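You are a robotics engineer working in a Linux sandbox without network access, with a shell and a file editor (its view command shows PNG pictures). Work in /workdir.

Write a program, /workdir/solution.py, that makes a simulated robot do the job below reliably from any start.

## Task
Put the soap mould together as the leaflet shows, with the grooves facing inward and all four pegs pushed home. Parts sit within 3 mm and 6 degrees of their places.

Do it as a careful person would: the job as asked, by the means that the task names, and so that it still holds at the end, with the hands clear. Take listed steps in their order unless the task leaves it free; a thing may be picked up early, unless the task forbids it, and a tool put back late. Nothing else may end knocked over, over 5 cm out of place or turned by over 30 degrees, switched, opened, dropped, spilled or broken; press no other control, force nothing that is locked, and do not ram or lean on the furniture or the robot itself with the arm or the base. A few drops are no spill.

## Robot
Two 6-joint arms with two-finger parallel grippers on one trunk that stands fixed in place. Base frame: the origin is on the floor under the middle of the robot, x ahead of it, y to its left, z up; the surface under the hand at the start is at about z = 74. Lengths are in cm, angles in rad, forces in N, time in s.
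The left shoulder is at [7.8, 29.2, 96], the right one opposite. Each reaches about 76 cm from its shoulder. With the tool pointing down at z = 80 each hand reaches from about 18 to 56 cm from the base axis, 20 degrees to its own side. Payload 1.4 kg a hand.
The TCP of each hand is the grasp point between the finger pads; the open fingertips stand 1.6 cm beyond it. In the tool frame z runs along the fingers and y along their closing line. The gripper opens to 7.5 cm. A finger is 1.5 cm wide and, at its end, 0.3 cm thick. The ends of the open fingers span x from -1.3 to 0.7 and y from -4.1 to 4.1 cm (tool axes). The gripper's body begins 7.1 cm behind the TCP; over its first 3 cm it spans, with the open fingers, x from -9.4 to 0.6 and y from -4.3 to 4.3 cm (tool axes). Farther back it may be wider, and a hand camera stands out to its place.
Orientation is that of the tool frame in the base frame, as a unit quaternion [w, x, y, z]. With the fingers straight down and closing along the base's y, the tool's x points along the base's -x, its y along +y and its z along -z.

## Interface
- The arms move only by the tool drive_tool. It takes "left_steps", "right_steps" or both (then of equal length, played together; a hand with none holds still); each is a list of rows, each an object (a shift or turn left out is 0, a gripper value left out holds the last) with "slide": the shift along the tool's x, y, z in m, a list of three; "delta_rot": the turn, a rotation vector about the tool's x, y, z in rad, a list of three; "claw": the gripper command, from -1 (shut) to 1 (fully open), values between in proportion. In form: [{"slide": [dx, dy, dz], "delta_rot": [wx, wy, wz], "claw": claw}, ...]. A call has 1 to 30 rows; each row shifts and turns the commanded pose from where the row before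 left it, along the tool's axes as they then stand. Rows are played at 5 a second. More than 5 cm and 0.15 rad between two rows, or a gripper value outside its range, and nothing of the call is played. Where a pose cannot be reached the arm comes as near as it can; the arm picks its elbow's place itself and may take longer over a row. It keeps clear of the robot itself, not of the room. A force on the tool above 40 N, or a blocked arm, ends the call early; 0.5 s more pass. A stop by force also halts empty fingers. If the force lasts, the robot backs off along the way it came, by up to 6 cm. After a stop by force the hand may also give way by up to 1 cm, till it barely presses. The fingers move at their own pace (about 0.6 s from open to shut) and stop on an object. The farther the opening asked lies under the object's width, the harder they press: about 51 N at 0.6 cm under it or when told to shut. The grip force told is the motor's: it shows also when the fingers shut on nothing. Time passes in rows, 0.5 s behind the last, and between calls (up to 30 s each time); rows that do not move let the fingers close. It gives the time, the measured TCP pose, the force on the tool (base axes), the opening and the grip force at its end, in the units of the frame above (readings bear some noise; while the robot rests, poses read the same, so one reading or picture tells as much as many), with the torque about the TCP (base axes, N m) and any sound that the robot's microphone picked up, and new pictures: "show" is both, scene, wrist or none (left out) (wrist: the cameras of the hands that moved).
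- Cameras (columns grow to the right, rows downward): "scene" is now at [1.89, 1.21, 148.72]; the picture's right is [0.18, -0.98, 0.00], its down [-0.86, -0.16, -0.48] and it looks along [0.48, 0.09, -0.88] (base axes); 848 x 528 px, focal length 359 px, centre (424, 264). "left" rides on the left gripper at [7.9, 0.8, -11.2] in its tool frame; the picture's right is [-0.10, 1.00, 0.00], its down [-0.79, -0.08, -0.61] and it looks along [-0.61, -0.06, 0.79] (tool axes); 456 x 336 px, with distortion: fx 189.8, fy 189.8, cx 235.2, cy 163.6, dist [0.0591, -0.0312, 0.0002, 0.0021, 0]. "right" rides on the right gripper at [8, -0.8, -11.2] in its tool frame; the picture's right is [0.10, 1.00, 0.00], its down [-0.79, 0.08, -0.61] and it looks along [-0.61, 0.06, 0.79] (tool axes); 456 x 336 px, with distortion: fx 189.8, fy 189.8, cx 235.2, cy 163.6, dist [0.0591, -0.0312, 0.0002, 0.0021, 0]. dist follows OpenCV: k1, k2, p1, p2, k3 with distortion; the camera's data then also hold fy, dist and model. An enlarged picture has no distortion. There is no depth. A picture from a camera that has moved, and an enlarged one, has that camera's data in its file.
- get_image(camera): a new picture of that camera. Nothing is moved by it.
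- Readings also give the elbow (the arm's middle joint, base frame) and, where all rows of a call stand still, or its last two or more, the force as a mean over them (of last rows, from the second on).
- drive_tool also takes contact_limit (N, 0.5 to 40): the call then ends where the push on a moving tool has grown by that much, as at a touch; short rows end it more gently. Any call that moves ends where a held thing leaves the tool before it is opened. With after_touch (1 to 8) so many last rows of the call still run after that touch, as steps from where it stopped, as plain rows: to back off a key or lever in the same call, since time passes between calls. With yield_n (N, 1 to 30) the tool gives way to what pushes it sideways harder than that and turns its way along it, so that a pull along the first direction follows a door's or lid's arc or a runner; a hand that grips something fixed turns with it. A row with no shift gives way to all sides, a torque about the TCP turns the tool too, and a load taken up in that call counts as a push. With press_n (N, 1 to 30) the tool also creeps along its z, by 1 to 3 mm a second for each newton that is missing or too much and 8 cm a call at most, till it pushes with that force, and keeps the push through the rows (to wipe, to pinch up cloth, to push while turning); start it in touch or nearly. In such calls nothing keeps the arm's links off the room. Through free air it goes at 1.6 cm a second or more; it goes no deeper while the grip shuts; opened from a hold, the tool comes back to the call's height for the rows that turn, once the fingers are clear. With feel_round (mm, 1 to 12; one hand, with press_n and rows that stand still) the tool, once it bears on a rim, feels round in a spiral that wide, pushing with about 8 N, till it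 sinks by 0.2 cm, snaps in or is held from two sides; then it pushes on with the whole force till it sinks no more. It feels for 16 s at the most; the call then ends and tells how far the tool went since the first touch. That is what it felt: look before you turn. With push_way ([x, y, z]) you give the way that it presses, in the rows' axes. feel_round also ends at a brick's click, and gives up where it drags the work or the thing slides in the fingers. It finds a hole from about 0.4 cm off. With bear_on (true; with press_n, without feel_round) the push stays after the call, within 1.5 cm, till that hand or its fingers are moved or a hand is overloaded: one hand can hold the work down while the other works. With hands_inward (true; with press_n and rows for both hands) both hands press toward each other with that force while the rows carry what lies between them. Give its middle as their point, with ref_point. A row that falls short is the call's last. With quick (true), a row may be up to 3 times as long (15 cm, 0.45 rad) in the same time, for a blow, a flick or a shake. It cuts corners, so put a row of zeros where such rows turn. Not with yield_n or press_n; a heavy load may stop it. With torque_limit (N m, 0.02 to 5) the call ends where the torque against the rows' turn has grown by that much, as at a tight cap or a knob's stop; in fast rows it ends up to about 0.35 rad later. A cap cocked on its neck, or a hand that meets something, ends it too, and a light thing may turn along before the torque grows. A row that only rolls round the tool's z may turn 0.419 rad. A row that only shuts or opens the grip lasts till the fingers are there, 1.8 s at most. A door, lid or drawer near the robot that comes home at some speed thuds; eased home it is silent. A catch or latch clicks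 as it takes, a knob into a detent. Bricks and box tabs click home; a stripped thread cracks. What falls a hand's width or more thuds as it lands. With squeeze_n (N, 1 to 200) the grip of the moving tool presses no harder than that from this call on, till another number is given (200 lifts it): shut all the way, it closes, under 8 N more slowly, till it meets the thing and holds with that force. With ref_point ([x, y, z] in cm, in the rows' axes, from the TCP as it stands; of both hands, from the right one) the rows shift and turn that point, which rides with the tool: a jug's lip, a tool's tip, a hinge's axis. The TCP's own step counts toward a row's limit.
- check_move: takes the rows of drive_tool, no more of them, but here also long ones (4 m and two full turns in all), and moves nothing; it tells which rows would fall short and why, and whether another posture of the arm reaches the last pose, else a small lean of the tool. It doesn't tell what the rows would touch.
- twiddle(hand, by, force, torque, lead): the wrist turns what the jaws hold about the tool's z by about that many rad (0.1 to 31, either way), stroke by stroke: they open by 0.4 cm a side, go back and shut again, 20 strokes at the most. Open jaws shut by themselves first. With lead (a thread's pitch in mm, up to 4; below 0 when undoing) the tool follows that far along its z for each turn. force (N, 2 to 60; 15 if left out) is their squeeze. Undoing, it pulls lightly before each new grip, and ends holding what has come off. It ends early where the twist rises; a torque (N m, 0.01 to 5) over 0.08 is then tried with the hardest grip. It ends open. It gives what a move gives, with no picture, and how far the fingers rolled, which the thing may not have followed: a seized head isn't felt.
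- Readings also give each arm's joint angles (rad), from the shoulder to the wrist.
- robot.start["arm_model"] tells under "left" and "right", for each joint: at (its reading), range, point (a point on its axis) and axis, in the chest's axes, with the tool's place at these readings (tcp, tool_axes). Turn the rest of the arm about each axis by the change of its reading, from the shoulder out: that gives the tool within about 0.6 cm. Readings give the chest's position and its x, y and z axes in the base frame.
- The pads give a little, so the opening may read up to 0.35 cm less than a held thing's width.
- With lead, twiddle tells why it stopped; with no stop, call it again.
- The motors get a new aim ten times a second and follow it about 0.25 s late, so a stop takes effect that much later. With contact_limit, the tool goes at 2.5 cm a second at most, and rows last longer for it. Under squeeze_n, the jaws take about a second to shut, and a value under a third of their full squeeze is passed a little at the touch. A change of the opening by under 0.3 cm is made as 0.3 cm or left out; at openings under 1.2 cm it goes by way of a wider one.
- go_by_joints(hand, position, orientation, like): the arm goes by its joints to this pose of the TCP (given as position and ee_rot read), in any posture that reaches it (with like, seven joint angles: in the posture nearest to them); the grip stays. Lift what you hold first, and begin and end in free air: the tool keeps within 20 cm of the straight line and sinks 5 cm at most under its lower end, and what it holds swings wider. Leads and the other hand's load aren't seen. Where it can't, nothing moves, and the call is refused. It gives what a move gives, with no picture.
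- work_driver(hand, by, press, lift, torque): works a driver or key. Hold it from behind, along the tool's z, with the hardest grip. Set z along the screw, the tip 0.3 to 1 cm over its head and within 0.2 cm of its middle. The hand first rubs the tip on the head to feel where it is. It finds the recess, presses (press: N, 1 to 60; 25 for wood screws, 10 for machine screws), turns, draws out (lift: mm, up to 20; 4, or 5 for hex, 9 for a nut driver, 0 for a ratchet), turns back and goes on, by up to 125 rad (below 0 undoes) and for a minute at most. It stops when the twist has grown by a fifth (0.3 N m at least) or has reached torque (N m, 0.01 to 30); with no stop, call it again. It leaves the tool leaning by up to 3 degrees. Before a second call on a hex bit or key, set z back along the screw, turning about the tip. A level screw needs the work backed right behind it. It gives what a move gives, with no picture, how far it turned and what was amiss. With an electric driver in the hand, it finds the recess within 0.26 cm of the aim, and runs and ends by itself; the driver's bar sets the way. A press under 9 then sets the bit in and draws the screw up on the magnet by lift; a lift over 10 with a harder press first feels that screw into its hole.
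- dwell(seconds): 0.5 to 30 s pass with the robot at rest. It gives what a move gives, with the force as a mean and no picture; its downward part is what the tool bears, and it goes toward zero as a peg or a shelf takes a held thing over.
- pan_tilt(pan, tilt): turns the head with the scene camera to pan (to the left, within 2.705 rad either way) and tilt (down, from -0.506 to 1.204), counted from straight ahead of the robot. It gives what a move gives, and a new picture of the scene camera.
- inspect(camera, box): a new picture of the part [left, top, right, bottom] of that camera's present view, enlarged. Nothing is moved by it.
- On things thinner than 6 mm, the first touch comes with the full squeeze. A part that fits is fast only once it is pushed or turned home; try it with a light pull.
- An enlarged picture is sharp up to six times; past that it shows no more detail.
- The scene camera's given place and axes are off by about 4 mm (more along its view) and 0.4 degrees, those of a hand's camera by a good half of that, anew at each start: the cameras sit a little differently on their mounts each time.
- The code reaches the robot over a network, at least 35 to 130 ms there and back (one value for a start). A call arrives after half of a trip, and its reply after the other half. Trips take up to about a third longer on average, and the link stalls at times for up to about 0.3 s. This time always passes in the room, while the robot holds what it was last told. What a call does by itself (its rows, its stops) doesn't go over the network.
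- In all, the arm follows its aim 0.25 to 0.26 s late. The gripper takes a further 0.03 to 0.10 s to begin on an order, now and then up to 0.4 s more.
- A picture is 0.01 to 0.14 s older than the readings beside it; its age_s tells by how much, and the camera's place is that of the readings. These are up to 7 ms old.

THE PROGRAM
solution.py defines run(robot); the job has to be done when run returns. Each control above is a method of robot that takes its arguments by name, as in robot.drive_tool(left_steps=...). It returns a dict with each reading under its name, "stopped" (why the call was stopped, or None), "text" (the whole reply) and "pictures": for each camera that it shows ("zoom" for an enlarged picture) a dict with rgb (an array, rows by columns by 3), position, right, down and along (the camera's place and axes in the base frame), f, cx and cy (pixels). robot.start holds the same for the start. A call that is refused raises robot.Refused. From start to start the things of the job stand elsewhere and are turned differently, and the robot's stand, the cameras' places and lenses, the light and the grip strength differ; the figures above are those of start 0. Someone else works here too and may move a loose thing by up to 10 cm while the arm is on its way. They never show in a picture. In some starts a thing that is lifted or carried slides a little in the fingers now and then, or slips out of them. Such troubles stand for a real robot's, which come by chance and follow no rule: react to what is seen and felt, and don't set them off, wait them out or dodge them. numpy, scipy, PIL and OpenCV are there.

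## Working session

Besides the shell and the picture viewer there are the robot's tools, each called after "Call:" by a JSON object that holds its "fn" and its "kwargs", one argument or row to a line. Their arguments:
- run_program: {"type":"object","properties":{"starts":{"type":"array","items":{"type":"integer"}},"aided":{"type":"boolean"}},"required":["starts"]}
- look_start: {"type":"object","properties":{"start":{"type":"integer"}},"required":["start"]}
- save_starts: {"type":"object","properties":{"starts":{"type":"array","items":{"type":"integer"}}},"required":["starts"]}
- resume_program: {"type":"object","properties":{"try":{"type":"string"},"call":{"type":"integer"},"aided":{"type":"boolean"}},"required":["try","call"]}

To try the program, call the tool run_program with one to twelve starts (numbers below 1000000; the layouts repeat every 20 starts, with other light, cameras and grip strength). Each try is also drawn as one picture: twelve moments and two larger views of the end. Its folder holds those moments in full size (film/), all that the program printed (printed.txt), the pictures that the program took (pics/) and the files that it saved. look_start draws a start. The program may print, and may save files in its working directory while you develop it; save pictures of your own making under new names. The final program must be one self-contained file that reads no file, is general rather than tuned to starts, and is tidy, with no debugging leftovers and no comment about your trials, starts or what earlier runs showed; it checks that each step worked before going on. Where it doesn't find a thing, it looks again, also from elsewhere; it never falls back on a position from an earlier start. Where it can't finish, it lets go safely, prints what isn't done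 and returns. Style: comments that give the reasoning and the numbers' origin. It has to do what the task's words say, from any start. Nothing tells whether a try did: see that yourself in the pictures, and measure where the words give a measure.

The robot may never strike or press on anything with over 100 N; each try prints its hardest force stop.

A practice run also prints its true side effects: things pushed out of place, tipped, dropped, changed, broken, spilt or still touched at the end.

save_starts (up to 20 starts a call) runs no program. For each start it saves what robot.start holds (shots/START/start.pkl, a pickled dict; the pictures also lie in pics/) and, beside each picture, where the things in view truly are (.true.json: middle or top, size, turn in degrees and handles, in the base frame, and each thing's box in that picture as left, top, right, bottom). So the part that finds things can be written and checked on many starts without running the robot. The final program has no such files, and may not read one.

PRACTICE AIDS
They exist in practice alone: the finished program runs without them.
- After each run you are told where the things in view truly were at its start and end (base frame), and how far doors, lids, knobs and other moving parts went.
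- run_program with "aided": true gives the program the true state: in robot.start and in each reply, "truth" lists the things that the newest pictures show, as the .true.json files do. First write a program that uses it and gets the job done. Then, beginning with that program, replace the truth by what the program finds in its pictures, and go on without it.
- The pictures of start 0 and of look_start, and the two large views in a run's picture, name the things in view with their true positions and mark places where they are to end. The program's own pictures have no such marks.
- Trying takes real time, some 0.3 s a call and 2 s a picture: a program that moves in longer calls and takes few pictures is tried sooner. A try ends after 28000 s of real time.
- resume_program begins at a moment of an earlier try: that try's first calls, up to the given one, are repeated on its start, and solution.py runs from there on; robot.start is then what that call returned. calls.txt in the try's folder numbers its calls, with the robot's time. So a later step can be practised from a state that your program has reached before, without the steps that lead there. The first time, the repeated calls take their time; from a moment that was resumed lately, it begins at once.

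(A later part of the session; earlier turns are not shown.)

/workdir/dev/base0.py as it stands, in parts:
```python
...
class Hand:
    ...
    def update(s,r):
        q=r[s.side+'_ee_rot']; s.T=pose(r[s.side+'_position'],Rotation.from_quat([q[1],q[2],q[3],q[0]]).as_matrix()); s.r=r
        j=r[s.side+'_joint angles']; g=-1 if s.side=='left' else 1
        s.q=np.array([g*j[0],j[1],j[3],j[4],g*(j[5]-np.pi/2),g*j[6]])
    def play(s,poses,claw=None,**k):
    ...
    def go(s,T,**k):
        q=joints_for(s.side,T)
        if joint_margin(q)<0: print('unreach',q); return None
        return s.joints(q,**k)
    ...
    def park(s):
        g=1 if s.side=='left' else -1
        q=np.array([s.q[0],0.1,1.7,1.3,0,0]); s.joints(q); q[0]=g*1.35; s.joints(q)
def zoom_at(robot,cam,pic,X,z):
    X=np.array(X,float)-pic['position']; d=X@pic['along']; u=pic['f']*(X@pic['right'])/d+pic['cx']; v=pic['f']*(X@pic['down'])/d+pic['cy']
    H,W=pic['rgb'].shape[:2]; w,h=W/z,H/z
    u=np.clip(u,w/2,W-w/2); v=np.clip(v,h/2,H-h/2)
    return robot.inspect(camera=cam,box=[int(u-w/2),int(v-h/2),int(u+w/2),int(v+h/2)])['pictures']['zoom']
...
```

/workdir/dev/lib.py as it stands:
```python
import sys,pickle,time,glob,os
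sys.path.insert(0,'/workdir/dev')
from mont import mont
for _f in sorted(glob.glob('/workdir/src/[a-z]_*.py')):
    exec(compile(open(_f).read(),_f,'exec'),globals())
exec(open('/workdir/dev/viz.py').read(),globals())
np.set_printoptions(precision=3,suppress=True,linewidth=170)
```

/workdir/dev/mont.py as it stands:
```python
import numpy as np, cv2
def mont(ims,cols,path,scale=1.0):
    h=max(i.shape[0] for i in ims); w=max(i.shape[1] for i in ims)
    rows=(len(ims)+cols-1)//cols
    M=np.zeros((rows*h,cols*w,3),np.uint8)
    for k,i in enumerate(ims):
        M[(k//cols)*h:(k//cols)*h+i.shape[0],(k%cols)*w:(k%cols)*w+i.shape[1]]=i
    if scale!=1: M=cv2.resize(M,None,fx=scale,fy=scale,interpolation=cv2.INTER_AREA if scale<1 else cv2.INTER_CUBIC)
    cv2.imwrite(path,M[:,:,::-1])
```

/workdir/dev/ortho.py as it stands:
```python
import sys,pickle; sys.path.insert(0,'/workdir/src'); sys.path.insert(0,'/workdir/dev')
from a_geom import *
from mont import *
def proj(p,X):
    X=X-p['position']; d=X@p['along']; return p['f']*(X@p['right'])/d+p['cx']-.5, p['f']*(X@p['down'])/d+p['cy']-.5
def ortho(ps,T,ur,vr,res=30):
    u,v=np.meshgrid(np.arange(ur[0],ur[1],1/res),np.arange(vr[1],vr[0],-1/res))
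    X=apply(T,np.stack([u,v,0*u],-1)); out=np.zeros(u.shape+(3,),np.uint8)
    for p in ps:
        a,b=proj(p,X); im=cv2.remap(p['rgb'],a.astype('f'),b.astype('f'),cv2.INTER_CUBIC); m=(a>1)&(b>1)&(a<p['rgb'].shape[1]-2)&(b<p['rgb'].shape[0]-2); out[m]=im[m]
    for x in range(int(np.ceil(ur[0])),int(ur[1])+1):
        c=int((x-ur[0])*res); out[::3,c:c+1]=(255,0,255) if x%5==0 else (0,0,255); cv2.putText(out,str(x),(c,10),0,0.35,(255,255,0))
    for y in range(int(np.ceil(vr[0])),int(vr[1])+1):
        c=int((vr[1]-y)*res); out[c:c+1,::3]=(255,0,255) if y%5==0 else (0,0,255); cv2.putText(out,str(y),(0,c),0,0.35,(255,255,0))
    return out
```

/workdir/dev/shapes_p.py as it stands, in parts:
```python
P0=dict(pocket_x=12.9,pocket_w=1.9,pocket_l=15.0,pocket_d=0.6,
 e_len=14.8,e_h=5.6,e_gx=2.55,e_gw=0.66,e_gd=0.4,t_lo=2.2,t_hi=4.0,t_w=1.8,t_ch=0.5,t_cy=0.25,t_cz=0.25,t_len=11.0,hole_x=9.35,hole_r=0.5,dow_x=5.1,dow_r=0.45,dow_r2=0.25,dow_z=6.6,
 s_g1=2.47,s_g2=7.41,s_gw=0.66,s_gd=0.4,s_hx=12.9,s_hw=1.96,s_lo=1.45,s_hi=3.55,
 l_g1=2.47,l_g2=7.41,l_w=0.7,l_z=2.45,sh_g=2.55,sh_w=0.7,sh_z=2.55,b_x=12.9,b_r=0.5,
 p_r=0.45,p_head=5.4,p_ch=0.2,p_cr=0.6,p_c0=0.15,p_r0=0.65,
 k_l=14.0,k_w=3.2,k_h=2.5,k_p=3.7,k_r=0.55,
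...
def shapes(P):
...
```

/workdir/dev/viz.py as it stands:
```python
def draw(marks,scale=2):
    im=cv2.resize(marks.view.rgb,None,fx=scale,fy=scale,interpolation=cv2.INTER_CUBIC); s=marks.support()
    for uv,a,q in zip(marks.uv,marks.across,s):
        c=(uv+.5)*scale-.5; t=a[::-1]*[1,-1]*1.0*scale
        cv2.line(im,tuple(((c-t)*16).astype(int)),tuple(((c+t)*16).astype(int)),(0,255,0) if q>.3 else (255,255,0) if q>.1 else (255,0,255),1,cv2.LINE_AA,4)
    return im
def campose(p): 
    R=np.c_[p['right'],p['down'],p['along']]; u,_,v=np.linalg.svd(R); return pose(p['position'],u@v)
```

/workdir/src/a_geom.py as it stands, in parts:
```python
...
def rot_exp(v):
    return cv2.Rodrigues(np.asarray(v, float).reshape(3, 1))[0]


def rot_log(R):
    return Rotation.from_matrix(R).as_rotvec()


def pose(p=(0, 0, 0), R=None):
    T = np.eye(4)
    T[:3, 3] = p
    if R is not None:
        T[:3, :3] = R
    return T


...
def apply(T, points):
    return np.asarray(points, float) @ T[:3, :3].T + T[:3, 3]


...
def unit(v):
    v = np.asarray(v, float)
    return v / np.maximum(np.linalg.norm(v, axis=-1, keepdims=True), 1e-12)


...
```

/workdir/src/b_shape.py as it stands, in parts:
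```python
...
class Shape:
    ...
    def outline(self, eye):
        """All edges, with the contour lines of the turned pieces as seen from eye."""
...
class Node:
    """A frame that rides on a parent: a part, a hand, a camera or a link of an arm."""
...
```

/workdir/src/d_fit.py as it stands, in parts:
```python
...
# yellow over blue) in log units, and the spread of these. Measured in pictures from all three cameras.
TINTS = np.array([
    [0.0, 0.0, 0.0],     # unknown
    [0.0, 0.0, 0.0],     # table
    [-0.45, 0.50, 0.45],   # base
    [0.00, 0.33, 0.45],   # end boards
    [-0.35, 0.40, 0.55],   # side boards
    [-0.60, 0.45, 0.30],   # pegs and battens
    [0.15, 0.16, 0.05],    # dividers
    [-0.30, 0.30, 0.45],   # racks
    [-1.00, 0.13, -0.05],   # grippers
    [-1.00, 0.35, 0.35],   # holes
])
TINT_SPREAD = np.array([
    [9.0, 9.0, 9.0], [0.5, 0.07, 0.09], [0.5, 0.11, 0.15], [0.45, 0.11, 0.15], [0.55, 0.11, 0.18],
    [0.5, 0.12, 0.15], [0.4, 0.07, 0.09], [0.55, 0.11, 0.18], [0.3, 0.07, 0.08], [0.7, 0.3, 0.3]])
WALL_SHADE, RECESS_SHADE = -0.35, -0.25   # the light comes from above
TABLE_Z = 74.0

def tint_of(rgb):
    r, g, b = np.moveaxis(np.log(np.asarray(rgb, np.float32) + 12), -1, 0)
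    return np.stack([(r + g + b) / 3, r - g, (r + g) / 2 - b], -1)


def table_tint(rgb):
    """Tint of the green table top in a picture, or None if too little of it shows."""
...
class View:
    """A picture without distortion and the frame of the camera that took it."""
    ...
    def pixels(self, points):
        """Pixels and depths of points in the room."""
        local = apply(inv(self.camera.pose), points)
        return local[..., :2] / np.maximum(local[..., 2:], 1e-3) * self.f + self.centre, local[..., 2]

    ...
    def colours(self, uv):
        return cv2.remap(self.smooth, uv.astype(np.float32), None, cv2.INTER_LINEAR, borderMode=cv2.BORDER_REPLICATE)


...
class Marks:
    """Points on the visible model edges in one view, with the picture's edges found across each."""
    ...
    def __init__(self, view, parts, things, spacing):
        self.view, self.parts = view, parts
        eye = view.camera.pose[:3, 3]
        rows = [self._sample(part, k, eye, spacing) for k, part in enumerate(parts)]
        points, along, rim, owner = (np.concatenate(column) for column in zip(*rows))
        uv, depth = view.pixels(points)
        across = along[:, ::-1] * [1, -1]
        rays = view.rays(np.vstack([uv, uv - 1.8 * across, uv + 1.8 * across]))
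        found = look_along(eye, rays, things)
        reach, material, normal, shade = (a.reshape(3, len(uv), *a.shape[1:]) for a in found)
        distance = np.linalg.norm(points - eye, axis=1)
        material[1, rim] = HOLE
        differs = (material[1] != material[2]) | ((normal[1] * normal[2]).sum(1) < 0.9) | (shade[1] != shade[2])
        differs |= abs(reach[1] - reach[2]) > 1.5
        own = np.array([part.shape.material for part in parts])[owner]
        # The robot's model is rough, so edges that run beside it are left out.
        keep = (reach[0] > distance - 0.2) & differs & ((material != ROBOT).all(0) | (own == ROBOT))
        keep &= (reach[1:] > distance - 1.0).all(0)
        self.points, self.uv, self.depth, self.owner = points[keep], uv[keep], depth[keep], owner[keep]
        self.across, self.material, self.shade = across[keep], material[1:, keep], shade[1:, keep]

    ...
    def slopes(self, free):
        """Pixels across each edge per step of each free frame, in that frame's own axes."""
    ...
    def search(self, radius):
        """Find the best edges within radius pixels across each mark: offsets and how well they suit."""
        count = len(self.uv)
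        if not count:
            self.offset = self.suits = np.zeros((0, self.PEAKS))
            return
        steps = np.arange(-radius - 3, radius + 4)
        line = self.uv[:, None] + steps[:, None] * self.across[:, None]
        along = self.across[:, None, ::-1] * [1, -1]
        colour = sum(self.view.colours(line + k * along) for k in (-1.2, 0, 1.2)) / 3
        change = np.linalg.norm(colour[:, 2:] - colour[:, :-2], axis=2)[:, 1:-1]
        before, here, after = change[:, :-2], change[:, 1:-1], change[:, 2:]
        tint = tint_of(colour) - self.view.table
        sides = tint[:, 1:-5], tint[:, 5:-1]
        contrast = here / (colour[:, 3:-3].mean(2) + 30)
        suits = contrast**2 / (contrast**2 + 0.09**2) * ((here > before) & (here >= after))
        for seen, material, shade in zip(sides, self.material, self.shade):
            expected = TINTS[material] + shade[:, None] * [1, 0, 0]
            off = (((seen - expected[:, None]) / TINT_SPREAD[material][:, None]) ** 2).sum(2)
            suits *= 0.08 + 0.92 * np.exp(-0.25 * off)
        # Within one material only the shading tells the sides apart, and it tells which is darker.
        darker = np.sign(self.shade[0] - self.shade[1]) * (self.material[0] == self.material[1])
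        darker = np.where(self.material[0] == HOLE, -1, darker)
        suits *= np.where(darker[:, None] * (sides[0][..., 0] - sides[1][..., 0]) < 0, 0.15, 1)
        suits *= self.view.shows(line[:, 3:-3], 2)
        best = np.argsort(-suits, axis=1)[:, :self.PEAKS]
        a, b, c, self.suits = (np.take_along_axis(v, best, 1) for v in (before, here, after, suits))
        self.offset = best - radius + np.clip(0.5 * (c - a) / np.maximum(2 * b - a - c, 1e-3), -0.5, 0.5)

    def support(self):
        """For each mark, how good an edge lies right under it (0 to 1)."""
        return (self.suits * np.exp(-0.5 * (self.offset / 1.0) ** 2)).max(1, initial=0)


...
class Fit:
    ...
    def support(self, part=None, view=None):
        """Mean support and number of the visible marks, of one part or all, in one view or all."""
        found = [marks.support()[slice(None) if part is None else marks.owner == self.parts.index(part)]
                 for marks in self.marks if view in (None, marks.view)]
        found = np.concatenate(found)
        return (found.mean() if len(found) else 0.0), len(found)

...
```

```bash
cd /workdir/dev; cat > ba.py <<'E'
def dparam(marks_list,P,keys,S):
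    """pixel offsets across each mark per unit of each parameter"""
    cols=[]
    pert={}
    for k in keys:
        Q=dict(P); Q[k]+=0.004; S2=shapes(Q)
        pert[k]={n:S2[n] for n in S if S2[n].segments.shape!=S[n].segments.shape or abs(S2[n].segments-S[n].segments).max()>1e-6 or S2[n].rounds!=S[n].rounds}
    for m in marks_list:
        v=m.view; eye=v.camera.pose[:3,3]; J=np.zeros((len(m.uv),len(keys)))
        for i,part in enumerate(m.parts):
            sel=np.flatnonzero(m.owner==i)
            if not len(sel): continue
            T=part.pose; e=apply(inv(T),eye); seg=part.shape.outline(e)[0]; X=apply(inv(T),m.points[sel])
            d=seg[:,1]-seg[:,0]; t=np.clip(((X[:,None]-seg[:,0])*d).sum(2)/(d*d).sum(1),0,1)
            dist=np.linalg.norm(seg[:,0]+t[...,None]*d-X[:,None],axis=2); j=dist.argmin(1); t=t[np.arange(len(j)),j]
            for c,k in enumerate(keys):
                if part.name in pert[k]:
                    s2=pert[k][part.name].outline(e)[0]
                    if s2.shape!=seg.shape: continue
                    X2=s2[j,0]+t[:,None]*(s2[j,1]-s2[j,0]); ok=np.linalg.norm(X2-X,axis=1)<0.02
                    J[sel,c]=((v.pixels(apply(T,X2))[0]-m.uv[sel])*m.across[sel]).sum(1)/0.004*ok
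        cols.append(J)
    return np.vstack(cols)
def bundle(V,parts,things,doubt,P,keys,widths=(4,3,2,1.2,0.8,0.7)):
    free=list(doubt); sp=np.concatenate([np.broadcast_to(doubt[n],6) for n in free]+[np.full(len(keys),0.15)])
    for w in widths:
        S=shapes(P)
        for n in things:
            if n.name in S: n.shape=S[n.name]
        M=[Marks(v,parts,things,5) for v in V]
        for m in M: m.search(int(3*w+2))
        J=np.c_[np.vstack([m.slopes(free) for m in M]),dparam(M,P,keys,S)]
        off=np.vstack([m.offset for m in M]); su=np.vstack([m.suits for m in M]); x=np.zeros(J.shape[1])
        for it in range(5):
            miss=off-(J@x)[:,None]; wt=su*np.exp(-.5*miss**2/w**2); tot=wt.sum(1); sc=1/((tot+.08)*w*w)
            H=(J.T*(tot*sc))@J+np.diag(sp**-2.); x+=np.linalg.solve(H,((wt*miss).sum(1)*sc)@J-x/sp**2)
        for i,n in enumerate(free): n.local=n.local@pose(x[6*i:6*i+3],rot_exp(x[6*i+3:6*i+6]))
        for k,d in zip(keys,x[6*len(free):]): P[k]=float(P[k]+d)
    sd=np.sqrt(np.diag(np.linalg.inv(H)))[6*len(free):]
    print(' '.join('%s=%.3f(%d)'%(k,P[k],s*1000) for k,s in zip(keys,sd)))
    return M
def tints(M):
    acc={}
    for m in M:
        ok=m.support()>.1
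        if not ok.any(): continue
        for s,sg in((0,-1),(1,1)):
            t=tint_of(m.view.colours((m.uv+sg*2*m.across)[:,None])[:,0])-m.view.table
            for a,b,c in zip(m.material[s][ok],m.shade[s][ok],t[ok]): acc.setdefault((int(a),'top' if b>-.1 else 'wall' if b>-.4 else 'rec'),[]).append(c)
    for k in sorted(acc): a=np.array(acc[k]); print(k,len(a),np.median(a,0).round(2),(1.48*np.median(abs(a-np.median(a,0)),0)).round(2))
E
cat > cal2.py <<'E'
from lib import *
exec(open('shapes_p.py').read()); exec(open('ba.py').read())
D=pickle.load(open('/workdir/runs/005_start0/data.pkl','rb'))
P=dict(P0); P.update(k_w=3.6,rs_l=10,t_hi=4.1,t_ch=0.55)
S=shapes(P)
L,camT=pickle.load(open('/workdir/tmp/cal0.pkl','rb')); H=pickle.load(open('/workdir/tmp/cal1.pkl','rb'))
T=[Node(k,l,S[k]) for k,l in L]
cam=Node('cam',camT); tt=table_tint(D[0][1]['rgb'])
V=[View(p,cam,tt) for a,p in D if a=='zoom']
d={n:[.1,.1,.002,1e-4,1e-4,.5*DEG] for n in T}; d[cam]=[.2]*3+[.2*DEG]*3
for n in T:
    if n.name in('long','short','peg'): d[n]=[.1,.1,.01,.01,.003,.01]
W=[(a,p) for a,p in D if a in('L','R')]
for i in range(0,len(W),2):
    p,p2=W[i][1],W[i+1][1]; print((inv(p['T'])@campose(p))[:3,3],end='')
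    c=Node('c',H[i//2]@inv(p['T'])@campose(p)); tt=table_tint(p['rgb']); V+=[View(p,c,tt),View(p2,c,tt)]; d[c]=[.1]*3+[.01]*3
print()
keys=[k for k in P if k not in('t_w','p_c0','p_r0','t_len','rs_p','rl_p')]
M=bundle(V,T,T,d,P,keys)
M=bundle(V,T,T,d,P,keys,(1.5,1,.7,.7))
tints(M[:13]); print(); tints(M[13:])
for n in T: print(n.name,n.pose[:3,3],np.degrees(rot_log(n.pose[:3,:3])))
pickle.dump(([(n.name,n.local) for n in T],cam.local,P),open('/workdir/tmp/cal2.pkl','wb'))
mont([draw(M[13+i],2) for i in (3,9,15,13)],2,'/workdir/tmp/a.png',0.85)
E
time python3 cal2.py
```

```text
[  8.013  -0.537 -11.204][  8.008  -0.614 -11.189][  7.998  -0.614 -11.199][  8.003  -0.562 -11.206][  8.017  -0.557 -11.179][  8.005  -0.547 -11.187][  7.987  -0.534 -11.203][  7.951  -0.578 -11.18 ][  7.936   0.756 -11.206][  7.941   0.781 -11.124][  7.93    0.718 -11.182][  7.962   0.757 -11.153][  7.919   0.769 -11.203][  7.956   0.746 -11.198][  7.932   0.741 -11.148][  7.933   0.728 -11.159]
pocket_x=12.923(1) pocket_w=1.921(2) pocket_l=14.981(5) pocket_d=0.620(5) e_len=14.810(4) e_h=5.573(3) e_gx=2.555(1) e_gw=0.647(3) e_gd=0.410(2) t_lo=2.124(7) t_hi=4.064(4) t_ch=0.409(3) t_cy=0.229(4) t_cz=0.187(6) hole_x=8.867(4) hole_r=0.930(2) dow_x=5.101(2) dow_r=0.615(3) dow_r2=0.250(1) dow_z=6.342(23) s_g1=2.453(1) s_g2=7.366(1) s_gw=0.643(1) s_gd=0.012(1) s_hx=12.926(3) s_hw=1.982(6) s_lo=1.454(6) s_hi=3.624(6) l_g1=2.457(1) l_g2=7.364(2) l_w=0.700(2) l_z=2.428(4) sh_g=2.562(2) sh_w=0.711(5) sh_z=2.584(8) b_x=12.942(150) b_r=0.028(150) p_r=0.421(2) p_head=5.806(7) p_ch=0.012(4) p_cr=0.789(2) k_l=14.030(6) k_w=3.616(7) k_h=2.747(6) k_p=3.736(150) k_r=0.226(150) rs_l=9.996(5) rs_h=1.929(6) rs_out=1.581(3) rs_gap=0.700(150) rl_l=13.977(9) rl_h=1.966(6) rl_out=1.591(6) rl_gap=0.788(14)
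pocket_x=12.923(1) pocket_w=1.921(2) pocket_l=14.981(5) pocket_d=0.620(5) e_len=14.807(4) e_h=5.571(3) e_gx=2.555(1) e_gw=0.647(3) e_gd=0.410(2) t_lo=2.121(7) t_hi=4.069(150) t_ch=0.415(3) t_cy=0.229(4) t_cz=0.195(5) hole_x=8.818(4) hole_r=0.934(2) dow_x=5.100(2) dow_r=0.624(3) dow_r2=0.250(1) dow_z=6.410(22) s_g1=2.454(1) s_g2=7.366(1) s_gw=0.642(1) s_gd=0.012(1) s_hx=12.926(3) s_hw=1.981(6) s_lo=1.457(6) s_hi=3.625(6) l_g1=2.457(1) l_g2=7.364(2) l_w=0.700(2) l_z=2.428(4) sh_g=2.563(2) sh_w=0.711(5) sh_z=2.584(8) b_x=12.942(150) b_r=0.028(150) p_r=0.421(2) p_head=5.807(7) p_ch=0.007(4) p_cr=0.790(2) k_l=14.027(6) k_w=3.613(7) k_h=2.745(6) k_p=3.736(150) k_r=0.226(150) rs_l=9.995(5) rs_h=1.931(6) rs_out=1.580(3) rs_gap=0.700(150) rl_l=13.977(9) rl_h=1.965(6) rl_out=1.592(6) rl_gap=0.788(14)
(1, 'top') 4376 [-0.3   0.01  0.02] [0.3  0.02 0.02]
(2, 'rec') 306 [-1.    0.52  0.47] [0.07 0.03 0.08]
(2, 'top') 1112 [-0.33  0.49  0.46] [0.04 0.02 0.02]
(2, 'wall') 668 [-0.76  0.5   0.45] [0.08 0.02 0.03]
(3, 'rec') 406 [-0.7   0.36  0.42] [0.28 0.02 0.03]
(3, 'top') 1738 [0.06 0.32 0.37] [0.07 0.01 0.02]
(3, 'wall') 1383 [-0.34  0.3   0.33] [0.23 0.05 0.08]
(4, 'rec') 1516 [-1.25  0.42  0.52] [0.21 0.02 0.04]
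(4, 'top') 1021 [-0.25  0.39  0.46] [0.06 0.02 0.04]
(4, 'wall') 2793 [-0.86  0.4   0.46] [0.3  0.03 0.07]
(5, 'top') 912 [-0.54  0.4   0.32] [0.06 0.04 0.04]
(5, 'wall') 981 [-0.95  0.37  0.35] [0.2  0.06 0.06]
(6, 'top') 1994 [0.34 0.15 0.03] [0.03 0.01 0.01]
(6, 'wall') 3274 [-0.13  0.15  0.07] [0.24 0.03 0.03]
(7, 'rec') 96 [-1.52  0.28  0.34] [0.18 0.02 0.05]
(7, 'top') 1432 [-0.4   0.27  0.3 ] [0.18 0.01 0.02]
(7, 'wall') 719 [-0.74  0.26  0.32] [0.39 0.02 0.03]
(9, 'top') 45 [-0.29  0.09  0.08] [0.21 0.12 0.08]
(9, 'wall') 36 [-0.33  0.29  0.32] [0.11 0.03 0.05]

(1, 'top') 7673 [-0.23  0.02  0.03] [0.29 0.02 0.03]
(2, 'rec') 529 [-1.18  0.56  0.54] [0.21 0.03 0.06]
(2, 'top') 1419 [-0.35  0.48  0.44] [0.07 0.02 0.03]
(2, 'wall') 1101 [-0.87  0.48  0.43] [0.34 0.05 0.06]
(3, 'rec') 873 [-0.83  0.35  0.43] [0.31 0.03 0.07]
(3, 'top') 3938 [0.03 0.32 0.36] [0.09 0.01 0.02]
(3, 'wall') 3083 [-0.44  0.31  0.37] [0.25 0.05 0.08]
(4, 'rec') 1506 [-1.29  0.43  0.53] [0.2  0.03 0.06]
(4, 'top') 1720 [-0.3   0.39  0.46] [0.1  0.02 0.04]
(4, 'wall') 3042 [-0.86  0.41  0.49] [0.28 0.04 0.07]
(5, 'top') 1297 [-0.54  0.37  0.28] [0.1  0.04 0.06]
(5, 'wall') 1504 [-0.96  0.34  0.34] [0.16 0.07 0.07]
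(6, 'top') 2440 [0.3  0.15 0.03] [0.08 0.01 0.02]
(6, 'wall') 4109 [-0.28  0.16  0.09] [0.25 0.03 0.04]
(7, 'rec') 97 [-1.45  0.27  0.32] [0.33 0.03 0.09]
(7, 'top') 1647 [-0.38  0.27  0.3 ] [0.29 0.02 0.03]
(7, 'wall') 887 [-0.55  0.25  0.32] [0.21 0.02 0.05]
(9, 'top') 176 [-0.2   0.07  0.09] [0.12 0.07 0.08]
(9, 'wall') 135 [-0.42  0.33  0.42] [0.14 0.04 0.07]
base [40.877 15.856 74.001] [  0.031   0.023 -87.09 ]
end [46.582 -6.399 74.011] [ 0.012 -0.01  -2.504]
end [ 46.188 -11.426  74.009] [-0.017 -0.014  3.317]
side [47.878 38.119 73.996] [  0.001  -0.09  178.782]
side [45.415 41.585 73.993] [  0.016   0.012 179.984]
long [51.598 46.666 74.578] [ 0.359  0.038 -7.163]
long [52.122 50.837 74.575] [ 0.305  0.022 -7.173]
batten [67.524  7.644 74.   ] [  0.007   0.    -95.982]
batten [47.194 65.371 73.995] [  0.001   0.001 -31.727]
short [ 37.785 -21.6    74.593] [-0.354  0.048 17.04 ]
short [ 38.871 -25.139  74.606] [-0.34   0.04  17.043]
short [ 39.977 -28.694  74.603] [-0.485  0.054 17.04 ]
short [ 41.062 -32.237  74.601] [-0.459  0.112 16.981]
peg [ 61.152 -20.834  74.394] [-0.14  -0.454 -0.903]
peg [ 59.516 -24.155  74.397] [-0.082 -0.327 -0.384]
peg [ 57.906 -27.519  74.389] [-0.364 -0.324 -0.535]
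peg [ 56.305 -30.879  74.379] [-0.506 -0.358  0.033]
block [ 58.736 -25.854  74.003] [-0.001 -0.003 64.062]
srack [ 39.42  -26.876  74.002] [-0.019 -0.004 17.118]
lrack [51.841 48.725 74.005] [ 0.002  0.005 -7.152]
real	0m42.672s
user	0m46.115s
sys	0m1.665s
```

View /workdir/tmp/a.png

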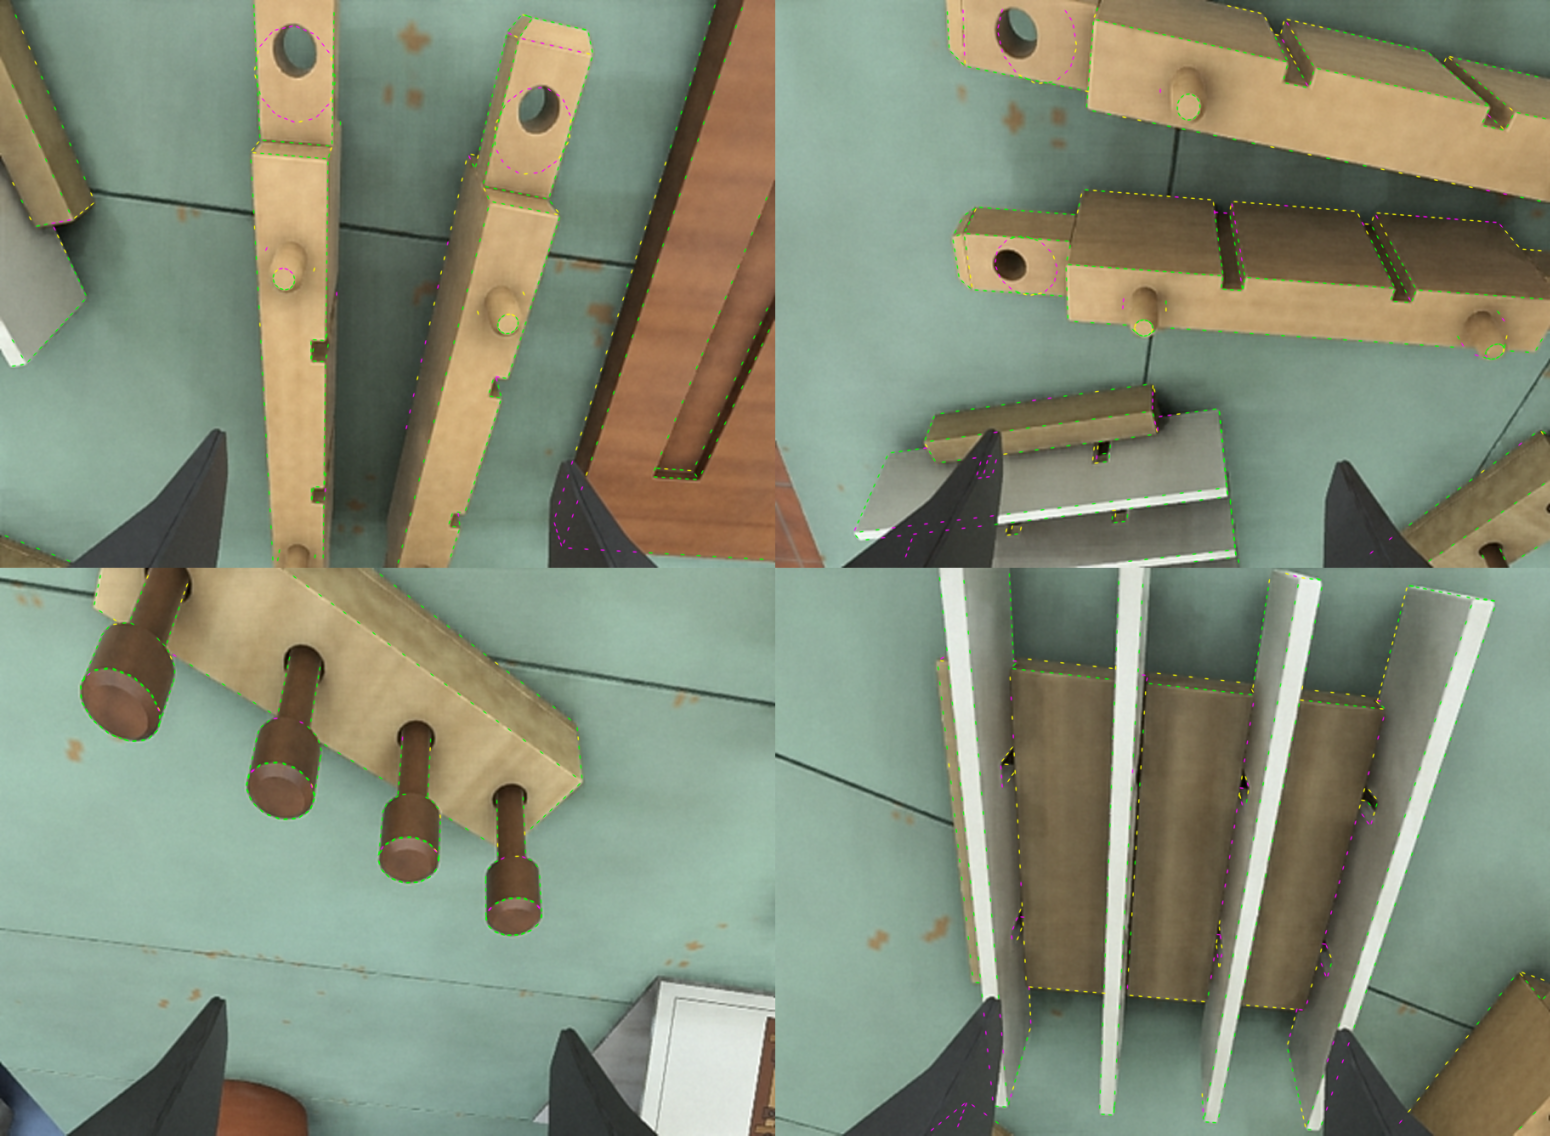

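```bash
cd /workdir; python3 - <<'E'
import re
s=open('src/d_fit.py').read()
a=s.index('TINTS = '); b=s.index('TABLE_Z')
s=s[:a]+'''TINTS = np.array([
    [0.00, 0.00, 0.00],     # unknown
    [-0.25, 0.02, 0.02],    # table, which is shaded next to the parts
    [-0.34, 0.49, 0.45],    # base
    [0.05, 0.32, 0.37],     # end boards
    [-0.32, 0.40, 0.47],    # side boards
    [-0.52, 0.38, 0.32],    # pegs and battens
    [0.32, 0.15, 0.05],     # dividers
    [-0.30, 0.27, 0.31],    # racks
    [-1.00, 0.13, -0.05],   # grippers
    [-0.90, 0.33, 0.35],    # holes
])
TINT_SPREAD = np.array([
    [9.0, 9.0, 9.0], [0.5, 0.07, 0.09], [0.3, 0.09, 0.13], [0.3, 0.09, 0.13], [0.35, 0.09, 0.14],
    [0.3, 0.10, 0.13], [0.35, 0.07, 0.09], [0.4, 0.09, 0.13], [0.3, 0.07, 0.08], [0.7, 0.3, 0.3]])
WALL_SHADE, RECESS_SHADE = -0.48, -0.38   # the light comes from above
'''+s[b:]
s=s.replace('material[1, rim] = HOLE','material[2, rim] = HOLE').replace('np.where(self.material[0] == HOLE, -1, darker)','np.where(self.material[1] == HOLE, 1, darker)')
open('src/d_fit.py','w').write(s)
s=open('dev/cal2.py').read()
s=s.replace("k_w=3.6,rs_l=10,t_hi=4.1,t_ch=0.55","k_w=3.6,rs_l=10,t_hi=4.07,t_lo=2.13,t_ch=0.42,k_h=2.75,p_head=5.75,p_ch=0.2,p_cr=0.62,rs_out=1.58,rl_out=1.58,rs_h=1.95,rl_h=1.95,l_g2=7.365,s_g2=7.365,dow_r=0.42,p_r=0.42")
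s=s.replace("'rl_p')","'rl_p','dow_z')").replace("M=bundle(V,T,T,d,P,keys)\n","M=bundle(V,T,T,d,P,keys,(1.5,1.2,1))\n").replace("tints(M[:13]); print(); tints(M[13:])","").replace("for n in T: print","for n in T[13:17]: print").replace("print((inv(p['T'])@campose(p))[:3,3],end='')","")
s=s.replace("(1.5,1,.7,.7)","(1,.7,.7)").replace("mont([draw(M[13+i],2) for i in (3,9,15,13)],2,'/workdir/tmp/a.png',0.85)","mont([draw(M[13+i],2) for i in (9,15,27,29)],2,'/workdir/tmp/a.png',0.85)")
open('dev/cal2.py','w').write(s)
E
cd dev; python3 cal2.py
```

```text
pocket_x=12.923(2) pocket_w=1.920(3) pocket_l=14.979(7) pocket_d=0.620(8) e_len=14.817(5) e_h=5.566(4) e_gx=2.556(2) e_gw=0.644(5) e_gd=0.411(3) t_lo=2.113(10) t_hi=4.074(5) t_ch=0.418(4) t_cy=0.227(5) t_cz=0.205(8) hole_x=9.317(3) hole_r=0.502(2) dow_x=5.103(3) dow_r=0.417(4) dow_r2=0.254(2) s_g1=2.456(1) s_g2=7.369(2) s_gw=0.648(2) s_gd=0.396(2) s_hx=12.928(4) s_hw=1.979(9) s_lo=1.451(8) s_hi=3.622(8) l_g1=2.457(2) l_g2=7.364(2) l_w=0.696(3) l_z=2.430(6) sh_g=2.559(3) sh_w=0.708(7) sh_z=2.578(12) b_x=12.920(7) b_r=0.488(5) p_r=0.424(3) p_head=5.612(10) p_ch=0.218(7) p_cr=0.612(4) k_l=14.020(9) k_w=3.608(9) k_h=2.754(8) k_p=3.707(5) k_r=0.551(4) rs_l=9.995(6) rs_h=1.924(9) rs_out=1.582(4) rs_gap=0.700(150) rl_l=13.978(12) rl_h=1.965(9) rl_out=1.590(9) rl_gap=0.782(19)
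pocket_x=12.923(1) pocket_w=1.921(2) pocket_l=14.979(5) pocket_d=0.619(5) e_len=14.808(4) e_h=5.563(3) e_gx=2.555(1) e_gw=0.647(3) e_gd=0.411(2) t_lo=2.111(7) t_hi=4.070(3) t_ch=0.420(3) t_cy=0.228(4) t_cz=0.204(5) hole_x=9.315(2) hole_r=0.502(1) dow_x=5.101(2) dow_r=0.412(3) dow_r2=0.251(1) s_g1=2.455(1) s_g2=7.369(1) s_gw=0.647(2) s_gd=0.397(1) s_hx=12.928(3) s_hw=1.984(6) s_lo=1.451(6) s_hi=3.623(6) l_g1=2.457(1) l_g2=7.364(2) l_w=0.700(2) l_z=2.427(4) sh_g=2.563(2) sh_w=0.711(5) sh_z=2.585(8) b_x=12.920(5) b_r=0.488(3) p_r=0.422(2) p_head=5.610(7) p_ch=0.222(5) p_cr=0.607(3) k_l=14.019(6) k_w=3.609(6) k_h=2.752(6) k_p=3.707(3) k_r=0.553(3) rs_l=9.995(4) rs_h=1.925(6) rs_out=1.580(3) rs_gap=0.700(150) rl_l=13.977(8) rl_h=1.963(6) rl_out=1.592(6) rl_gap=0.787(13)
peg [ 61.139 -20.827  74.5  ] [ 0.149  0.274 -0.426]
peg [ 59.513 -24.154  74.486] [ 0.242  0.405 -0.221]
peg [ 57.929 -27.518  74.474] [ 0.061  0.177 -0.35 ]
peg [ 56.31  -30.865  74.47 ] [ 0.088  0.206 -0.06 ]
```

View /workdir/tmp/a.png

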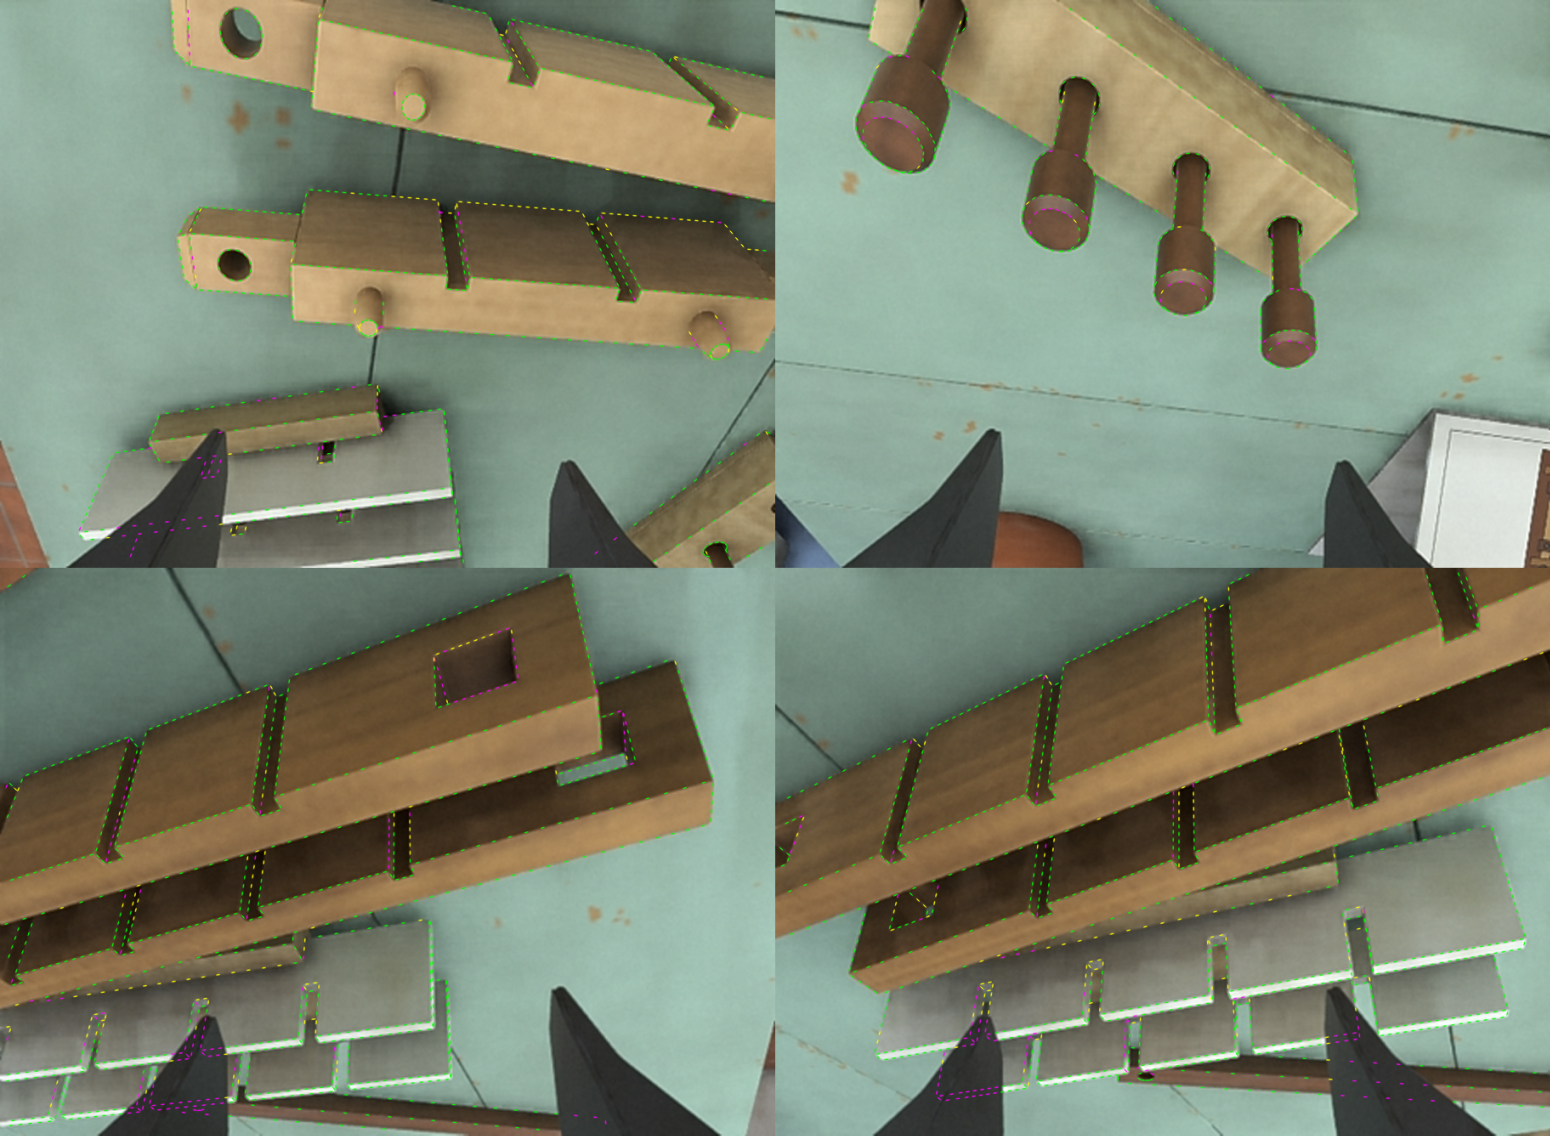

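```bash
cd /workdir; cat > solution.py <<'E'
import sys; sys.path.insert(0,'/workdir/dev')
from base0 import *
def run(robot):
    L,R=Hand(robot,'left'),Hand(robot,'right'); out=[]
    L.park(); R.park()
    r=robot.pan_tilt(pan=0.12,tilt=1.0); S=r['pictures']['scene']; out.append(('scene',S)); out.append(('truth',r['truth']))
    z=1100/S['f']
    for x in (35,66):
        for y in (-32,15,62):
            out.append(('tile',zoom_at(robot,'scene',S,[x,y,77],z)))
    if abs(robot.start['left_position'][1]-18.66)<0.1:
        c=np.array([34,8,98.]); v=unit(c-S['position']); zt=unit(np.cross(v,[1,0,0])); zt*=-np.sign(zt[1]); w=np.cross(zt,v)
        for name,y in (('side',v),('side',-v),('front',w),('front',-w)):
            T=pose(c,np.c_[np.cross(y,zt),y,zt])
            for cl in (1,-1):
                if L.go(T,claw=cl) is None: continue
                L.play([L.aim]*2,claw=cl)
                for zz,ctr in ((5,[-2,0,-4]),(2.4,[0,0,-12])):
                    p=zoom_at(robot,'scene',S,apply(L.T,ctr),zz); p['T']=L.T; p['q']=L.q; p['gap']=L.r['left_finger_gap']; out.append((name,p))
    pickle.dump(out,open('data.pkl','wb'))
E
```

```text
(no output)
```

Call:
{"fn": "run_program", "kwargs": {
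  "starts": [0],
  "aided": true
}}

```text
start 0: the program ran to its end; ended at 33 s after 35 calls; force stops 0; side effects: none; picture: runs/006_start0/film.png
truly, at the start (base frame, cm): soap mould base middle [40.9, 15.8, 74.9], turned -87.0 degrees; mould end board middle [46.6, -6.4, 77.6], turned -92.0 degrees; mould side board middle [47.9, 38.0, 76.5], turned -1.0 degrees; long divider middle [51.6, 46.5, 77.1], turned -7.0 degrees; top batten middle [67.5, 7.7, 74.6], turned -96.0 degrees; mould end board middle [46.2, -11.4, 77.6], turned -87.0 degrees; mould side board middle [45.5, 41.5, 76.5], turned 0.0 degrees; long divider middle [52.2, 50.7, 77.1], turned -7.0 degrees; top batten middle [47.2, 65.2, 74.6], turned -32.0 degrees; short divider middle [37.8, -21.5, 77.1], turned -73.0 degrees; mould peg middle [61.2, -20.8, 78.2], turned -116.0 degrees; short divider middle [38.9, -25.0, 77.1], turned -73.0 degrees; mould peg middle [59.5, -24.1, 78.2], turned -116.0 degrees; short divider middle [40.0, -28.6, 77.1], turned -73.0 degrees; mould peg middle [57.9, -27.4, 78.2], turned -116.0 degrees; short divider middle [41.1, -32.1, 77.1], turned -73.0 degrees
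truly, at the end (base frame, cm): soap mould base middle [40.9, 15.8, 74.9], turned -87.0 degrees; mould end board middle [46.6, -6.4, 77.6], turned -92.0 degrees; mould side board middle [47.9, 38.0, 76.5], turned -1.0 degrees; long divider middle [51.6, 46.5, 77.1], turned -7.0 degrees; top batten middle [67.5, 7.7, 74.6], turned -96.0 degrees; mould end board middle [46.2, -11.4, 77.6], turned -87.0 degrees; mould side board middle [45.5, 41.5, 76.5], turned 0.0 degrees; long divider middle [52.2, 50.7, 77.1], turned -7.0 degrees; top batten middle [47.2, 65.2, 74.6], turned -32.0 degrees; short divider middle [37.8, -21.5, 77.1], turned -73.0 degrees; mould peg middle [61.2, -20.8, 78.2], turned -116.0 degrees; short divider middle [38.9, -25.0, 77.1], turned -73.0 degrees; mould peg middle [59.5, -24.1, 78.2], turned -116.0 degrees; short divider middle [40.0, -28.6, 77.1], turned -73.0 degrees; mould peg middle [57.9, -27.4, 78.2], turned -116.0 degrees; short divider middle [41.1, -32.1, 77.1], turned -73.0 degrees
unreach [-0.21173874  0.05955846  2.68202805 -0.58402868  1.31817371  2.69197362]
unreach [-0.21173874  0.05955846  2.68202805 -0.58402868  1.31817371  2.69197362]
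```

```bash
cd /workdir; python3 - <<'E'
import sys; sys.path.insert(0,'dev')
from ortho import *
D=pickle.load(open('runs/006_start0/data.pkl','rb'))
G=[(a,p) for a,p in D if a in('side','front')]
print([(a,p['gap']) for a,p in G])
ims=[]
for i in (0,2,8,10):
    a,p=G[i]; T=p['T']
    if a=='side': F=T@pose([0,0,0],np.c_[[0,0,1],[1,0,0],[0,1,0]]); s=np.sign((p['position']-T[:3,3])@T[:3,1]); F=F@pose([0,0,s*p['gap']/2]); ims.append(ortho([G[i+1][1],p],F,(-21,3),(-11,10),30))
    else: F=T@pose([0,0,0],np.c_[[0,0,1],[0,1,0],[-1,0,0]]); ims.append(ortho([G[i+1][1],p],F,(-21,3),(-9,9),30))
    print(a,(p['position']-T[:3,3])@T[:3,:3])
mont(ims,2,'tmp/a.png')
E
```

```text
[('side', 7.5), ('side', 7.5), ('side', 0.0), ('side', 0.0), ('front', 7.48), ('front', 7.48), ('front', 0.0), ('front', 0.0), ('front', 7.5), ('front', 7.5), ('front', 0.0), ('front', 0.0)]
side [  0.11975703 -60.52488473  -0.41483397]
side [ -0.18462797 -60.48667342  -0.28151577]
front [60.53771647 -0.29174148 -0.09935546]
front [60.54487695  0.06643124 -0.14409018]
```

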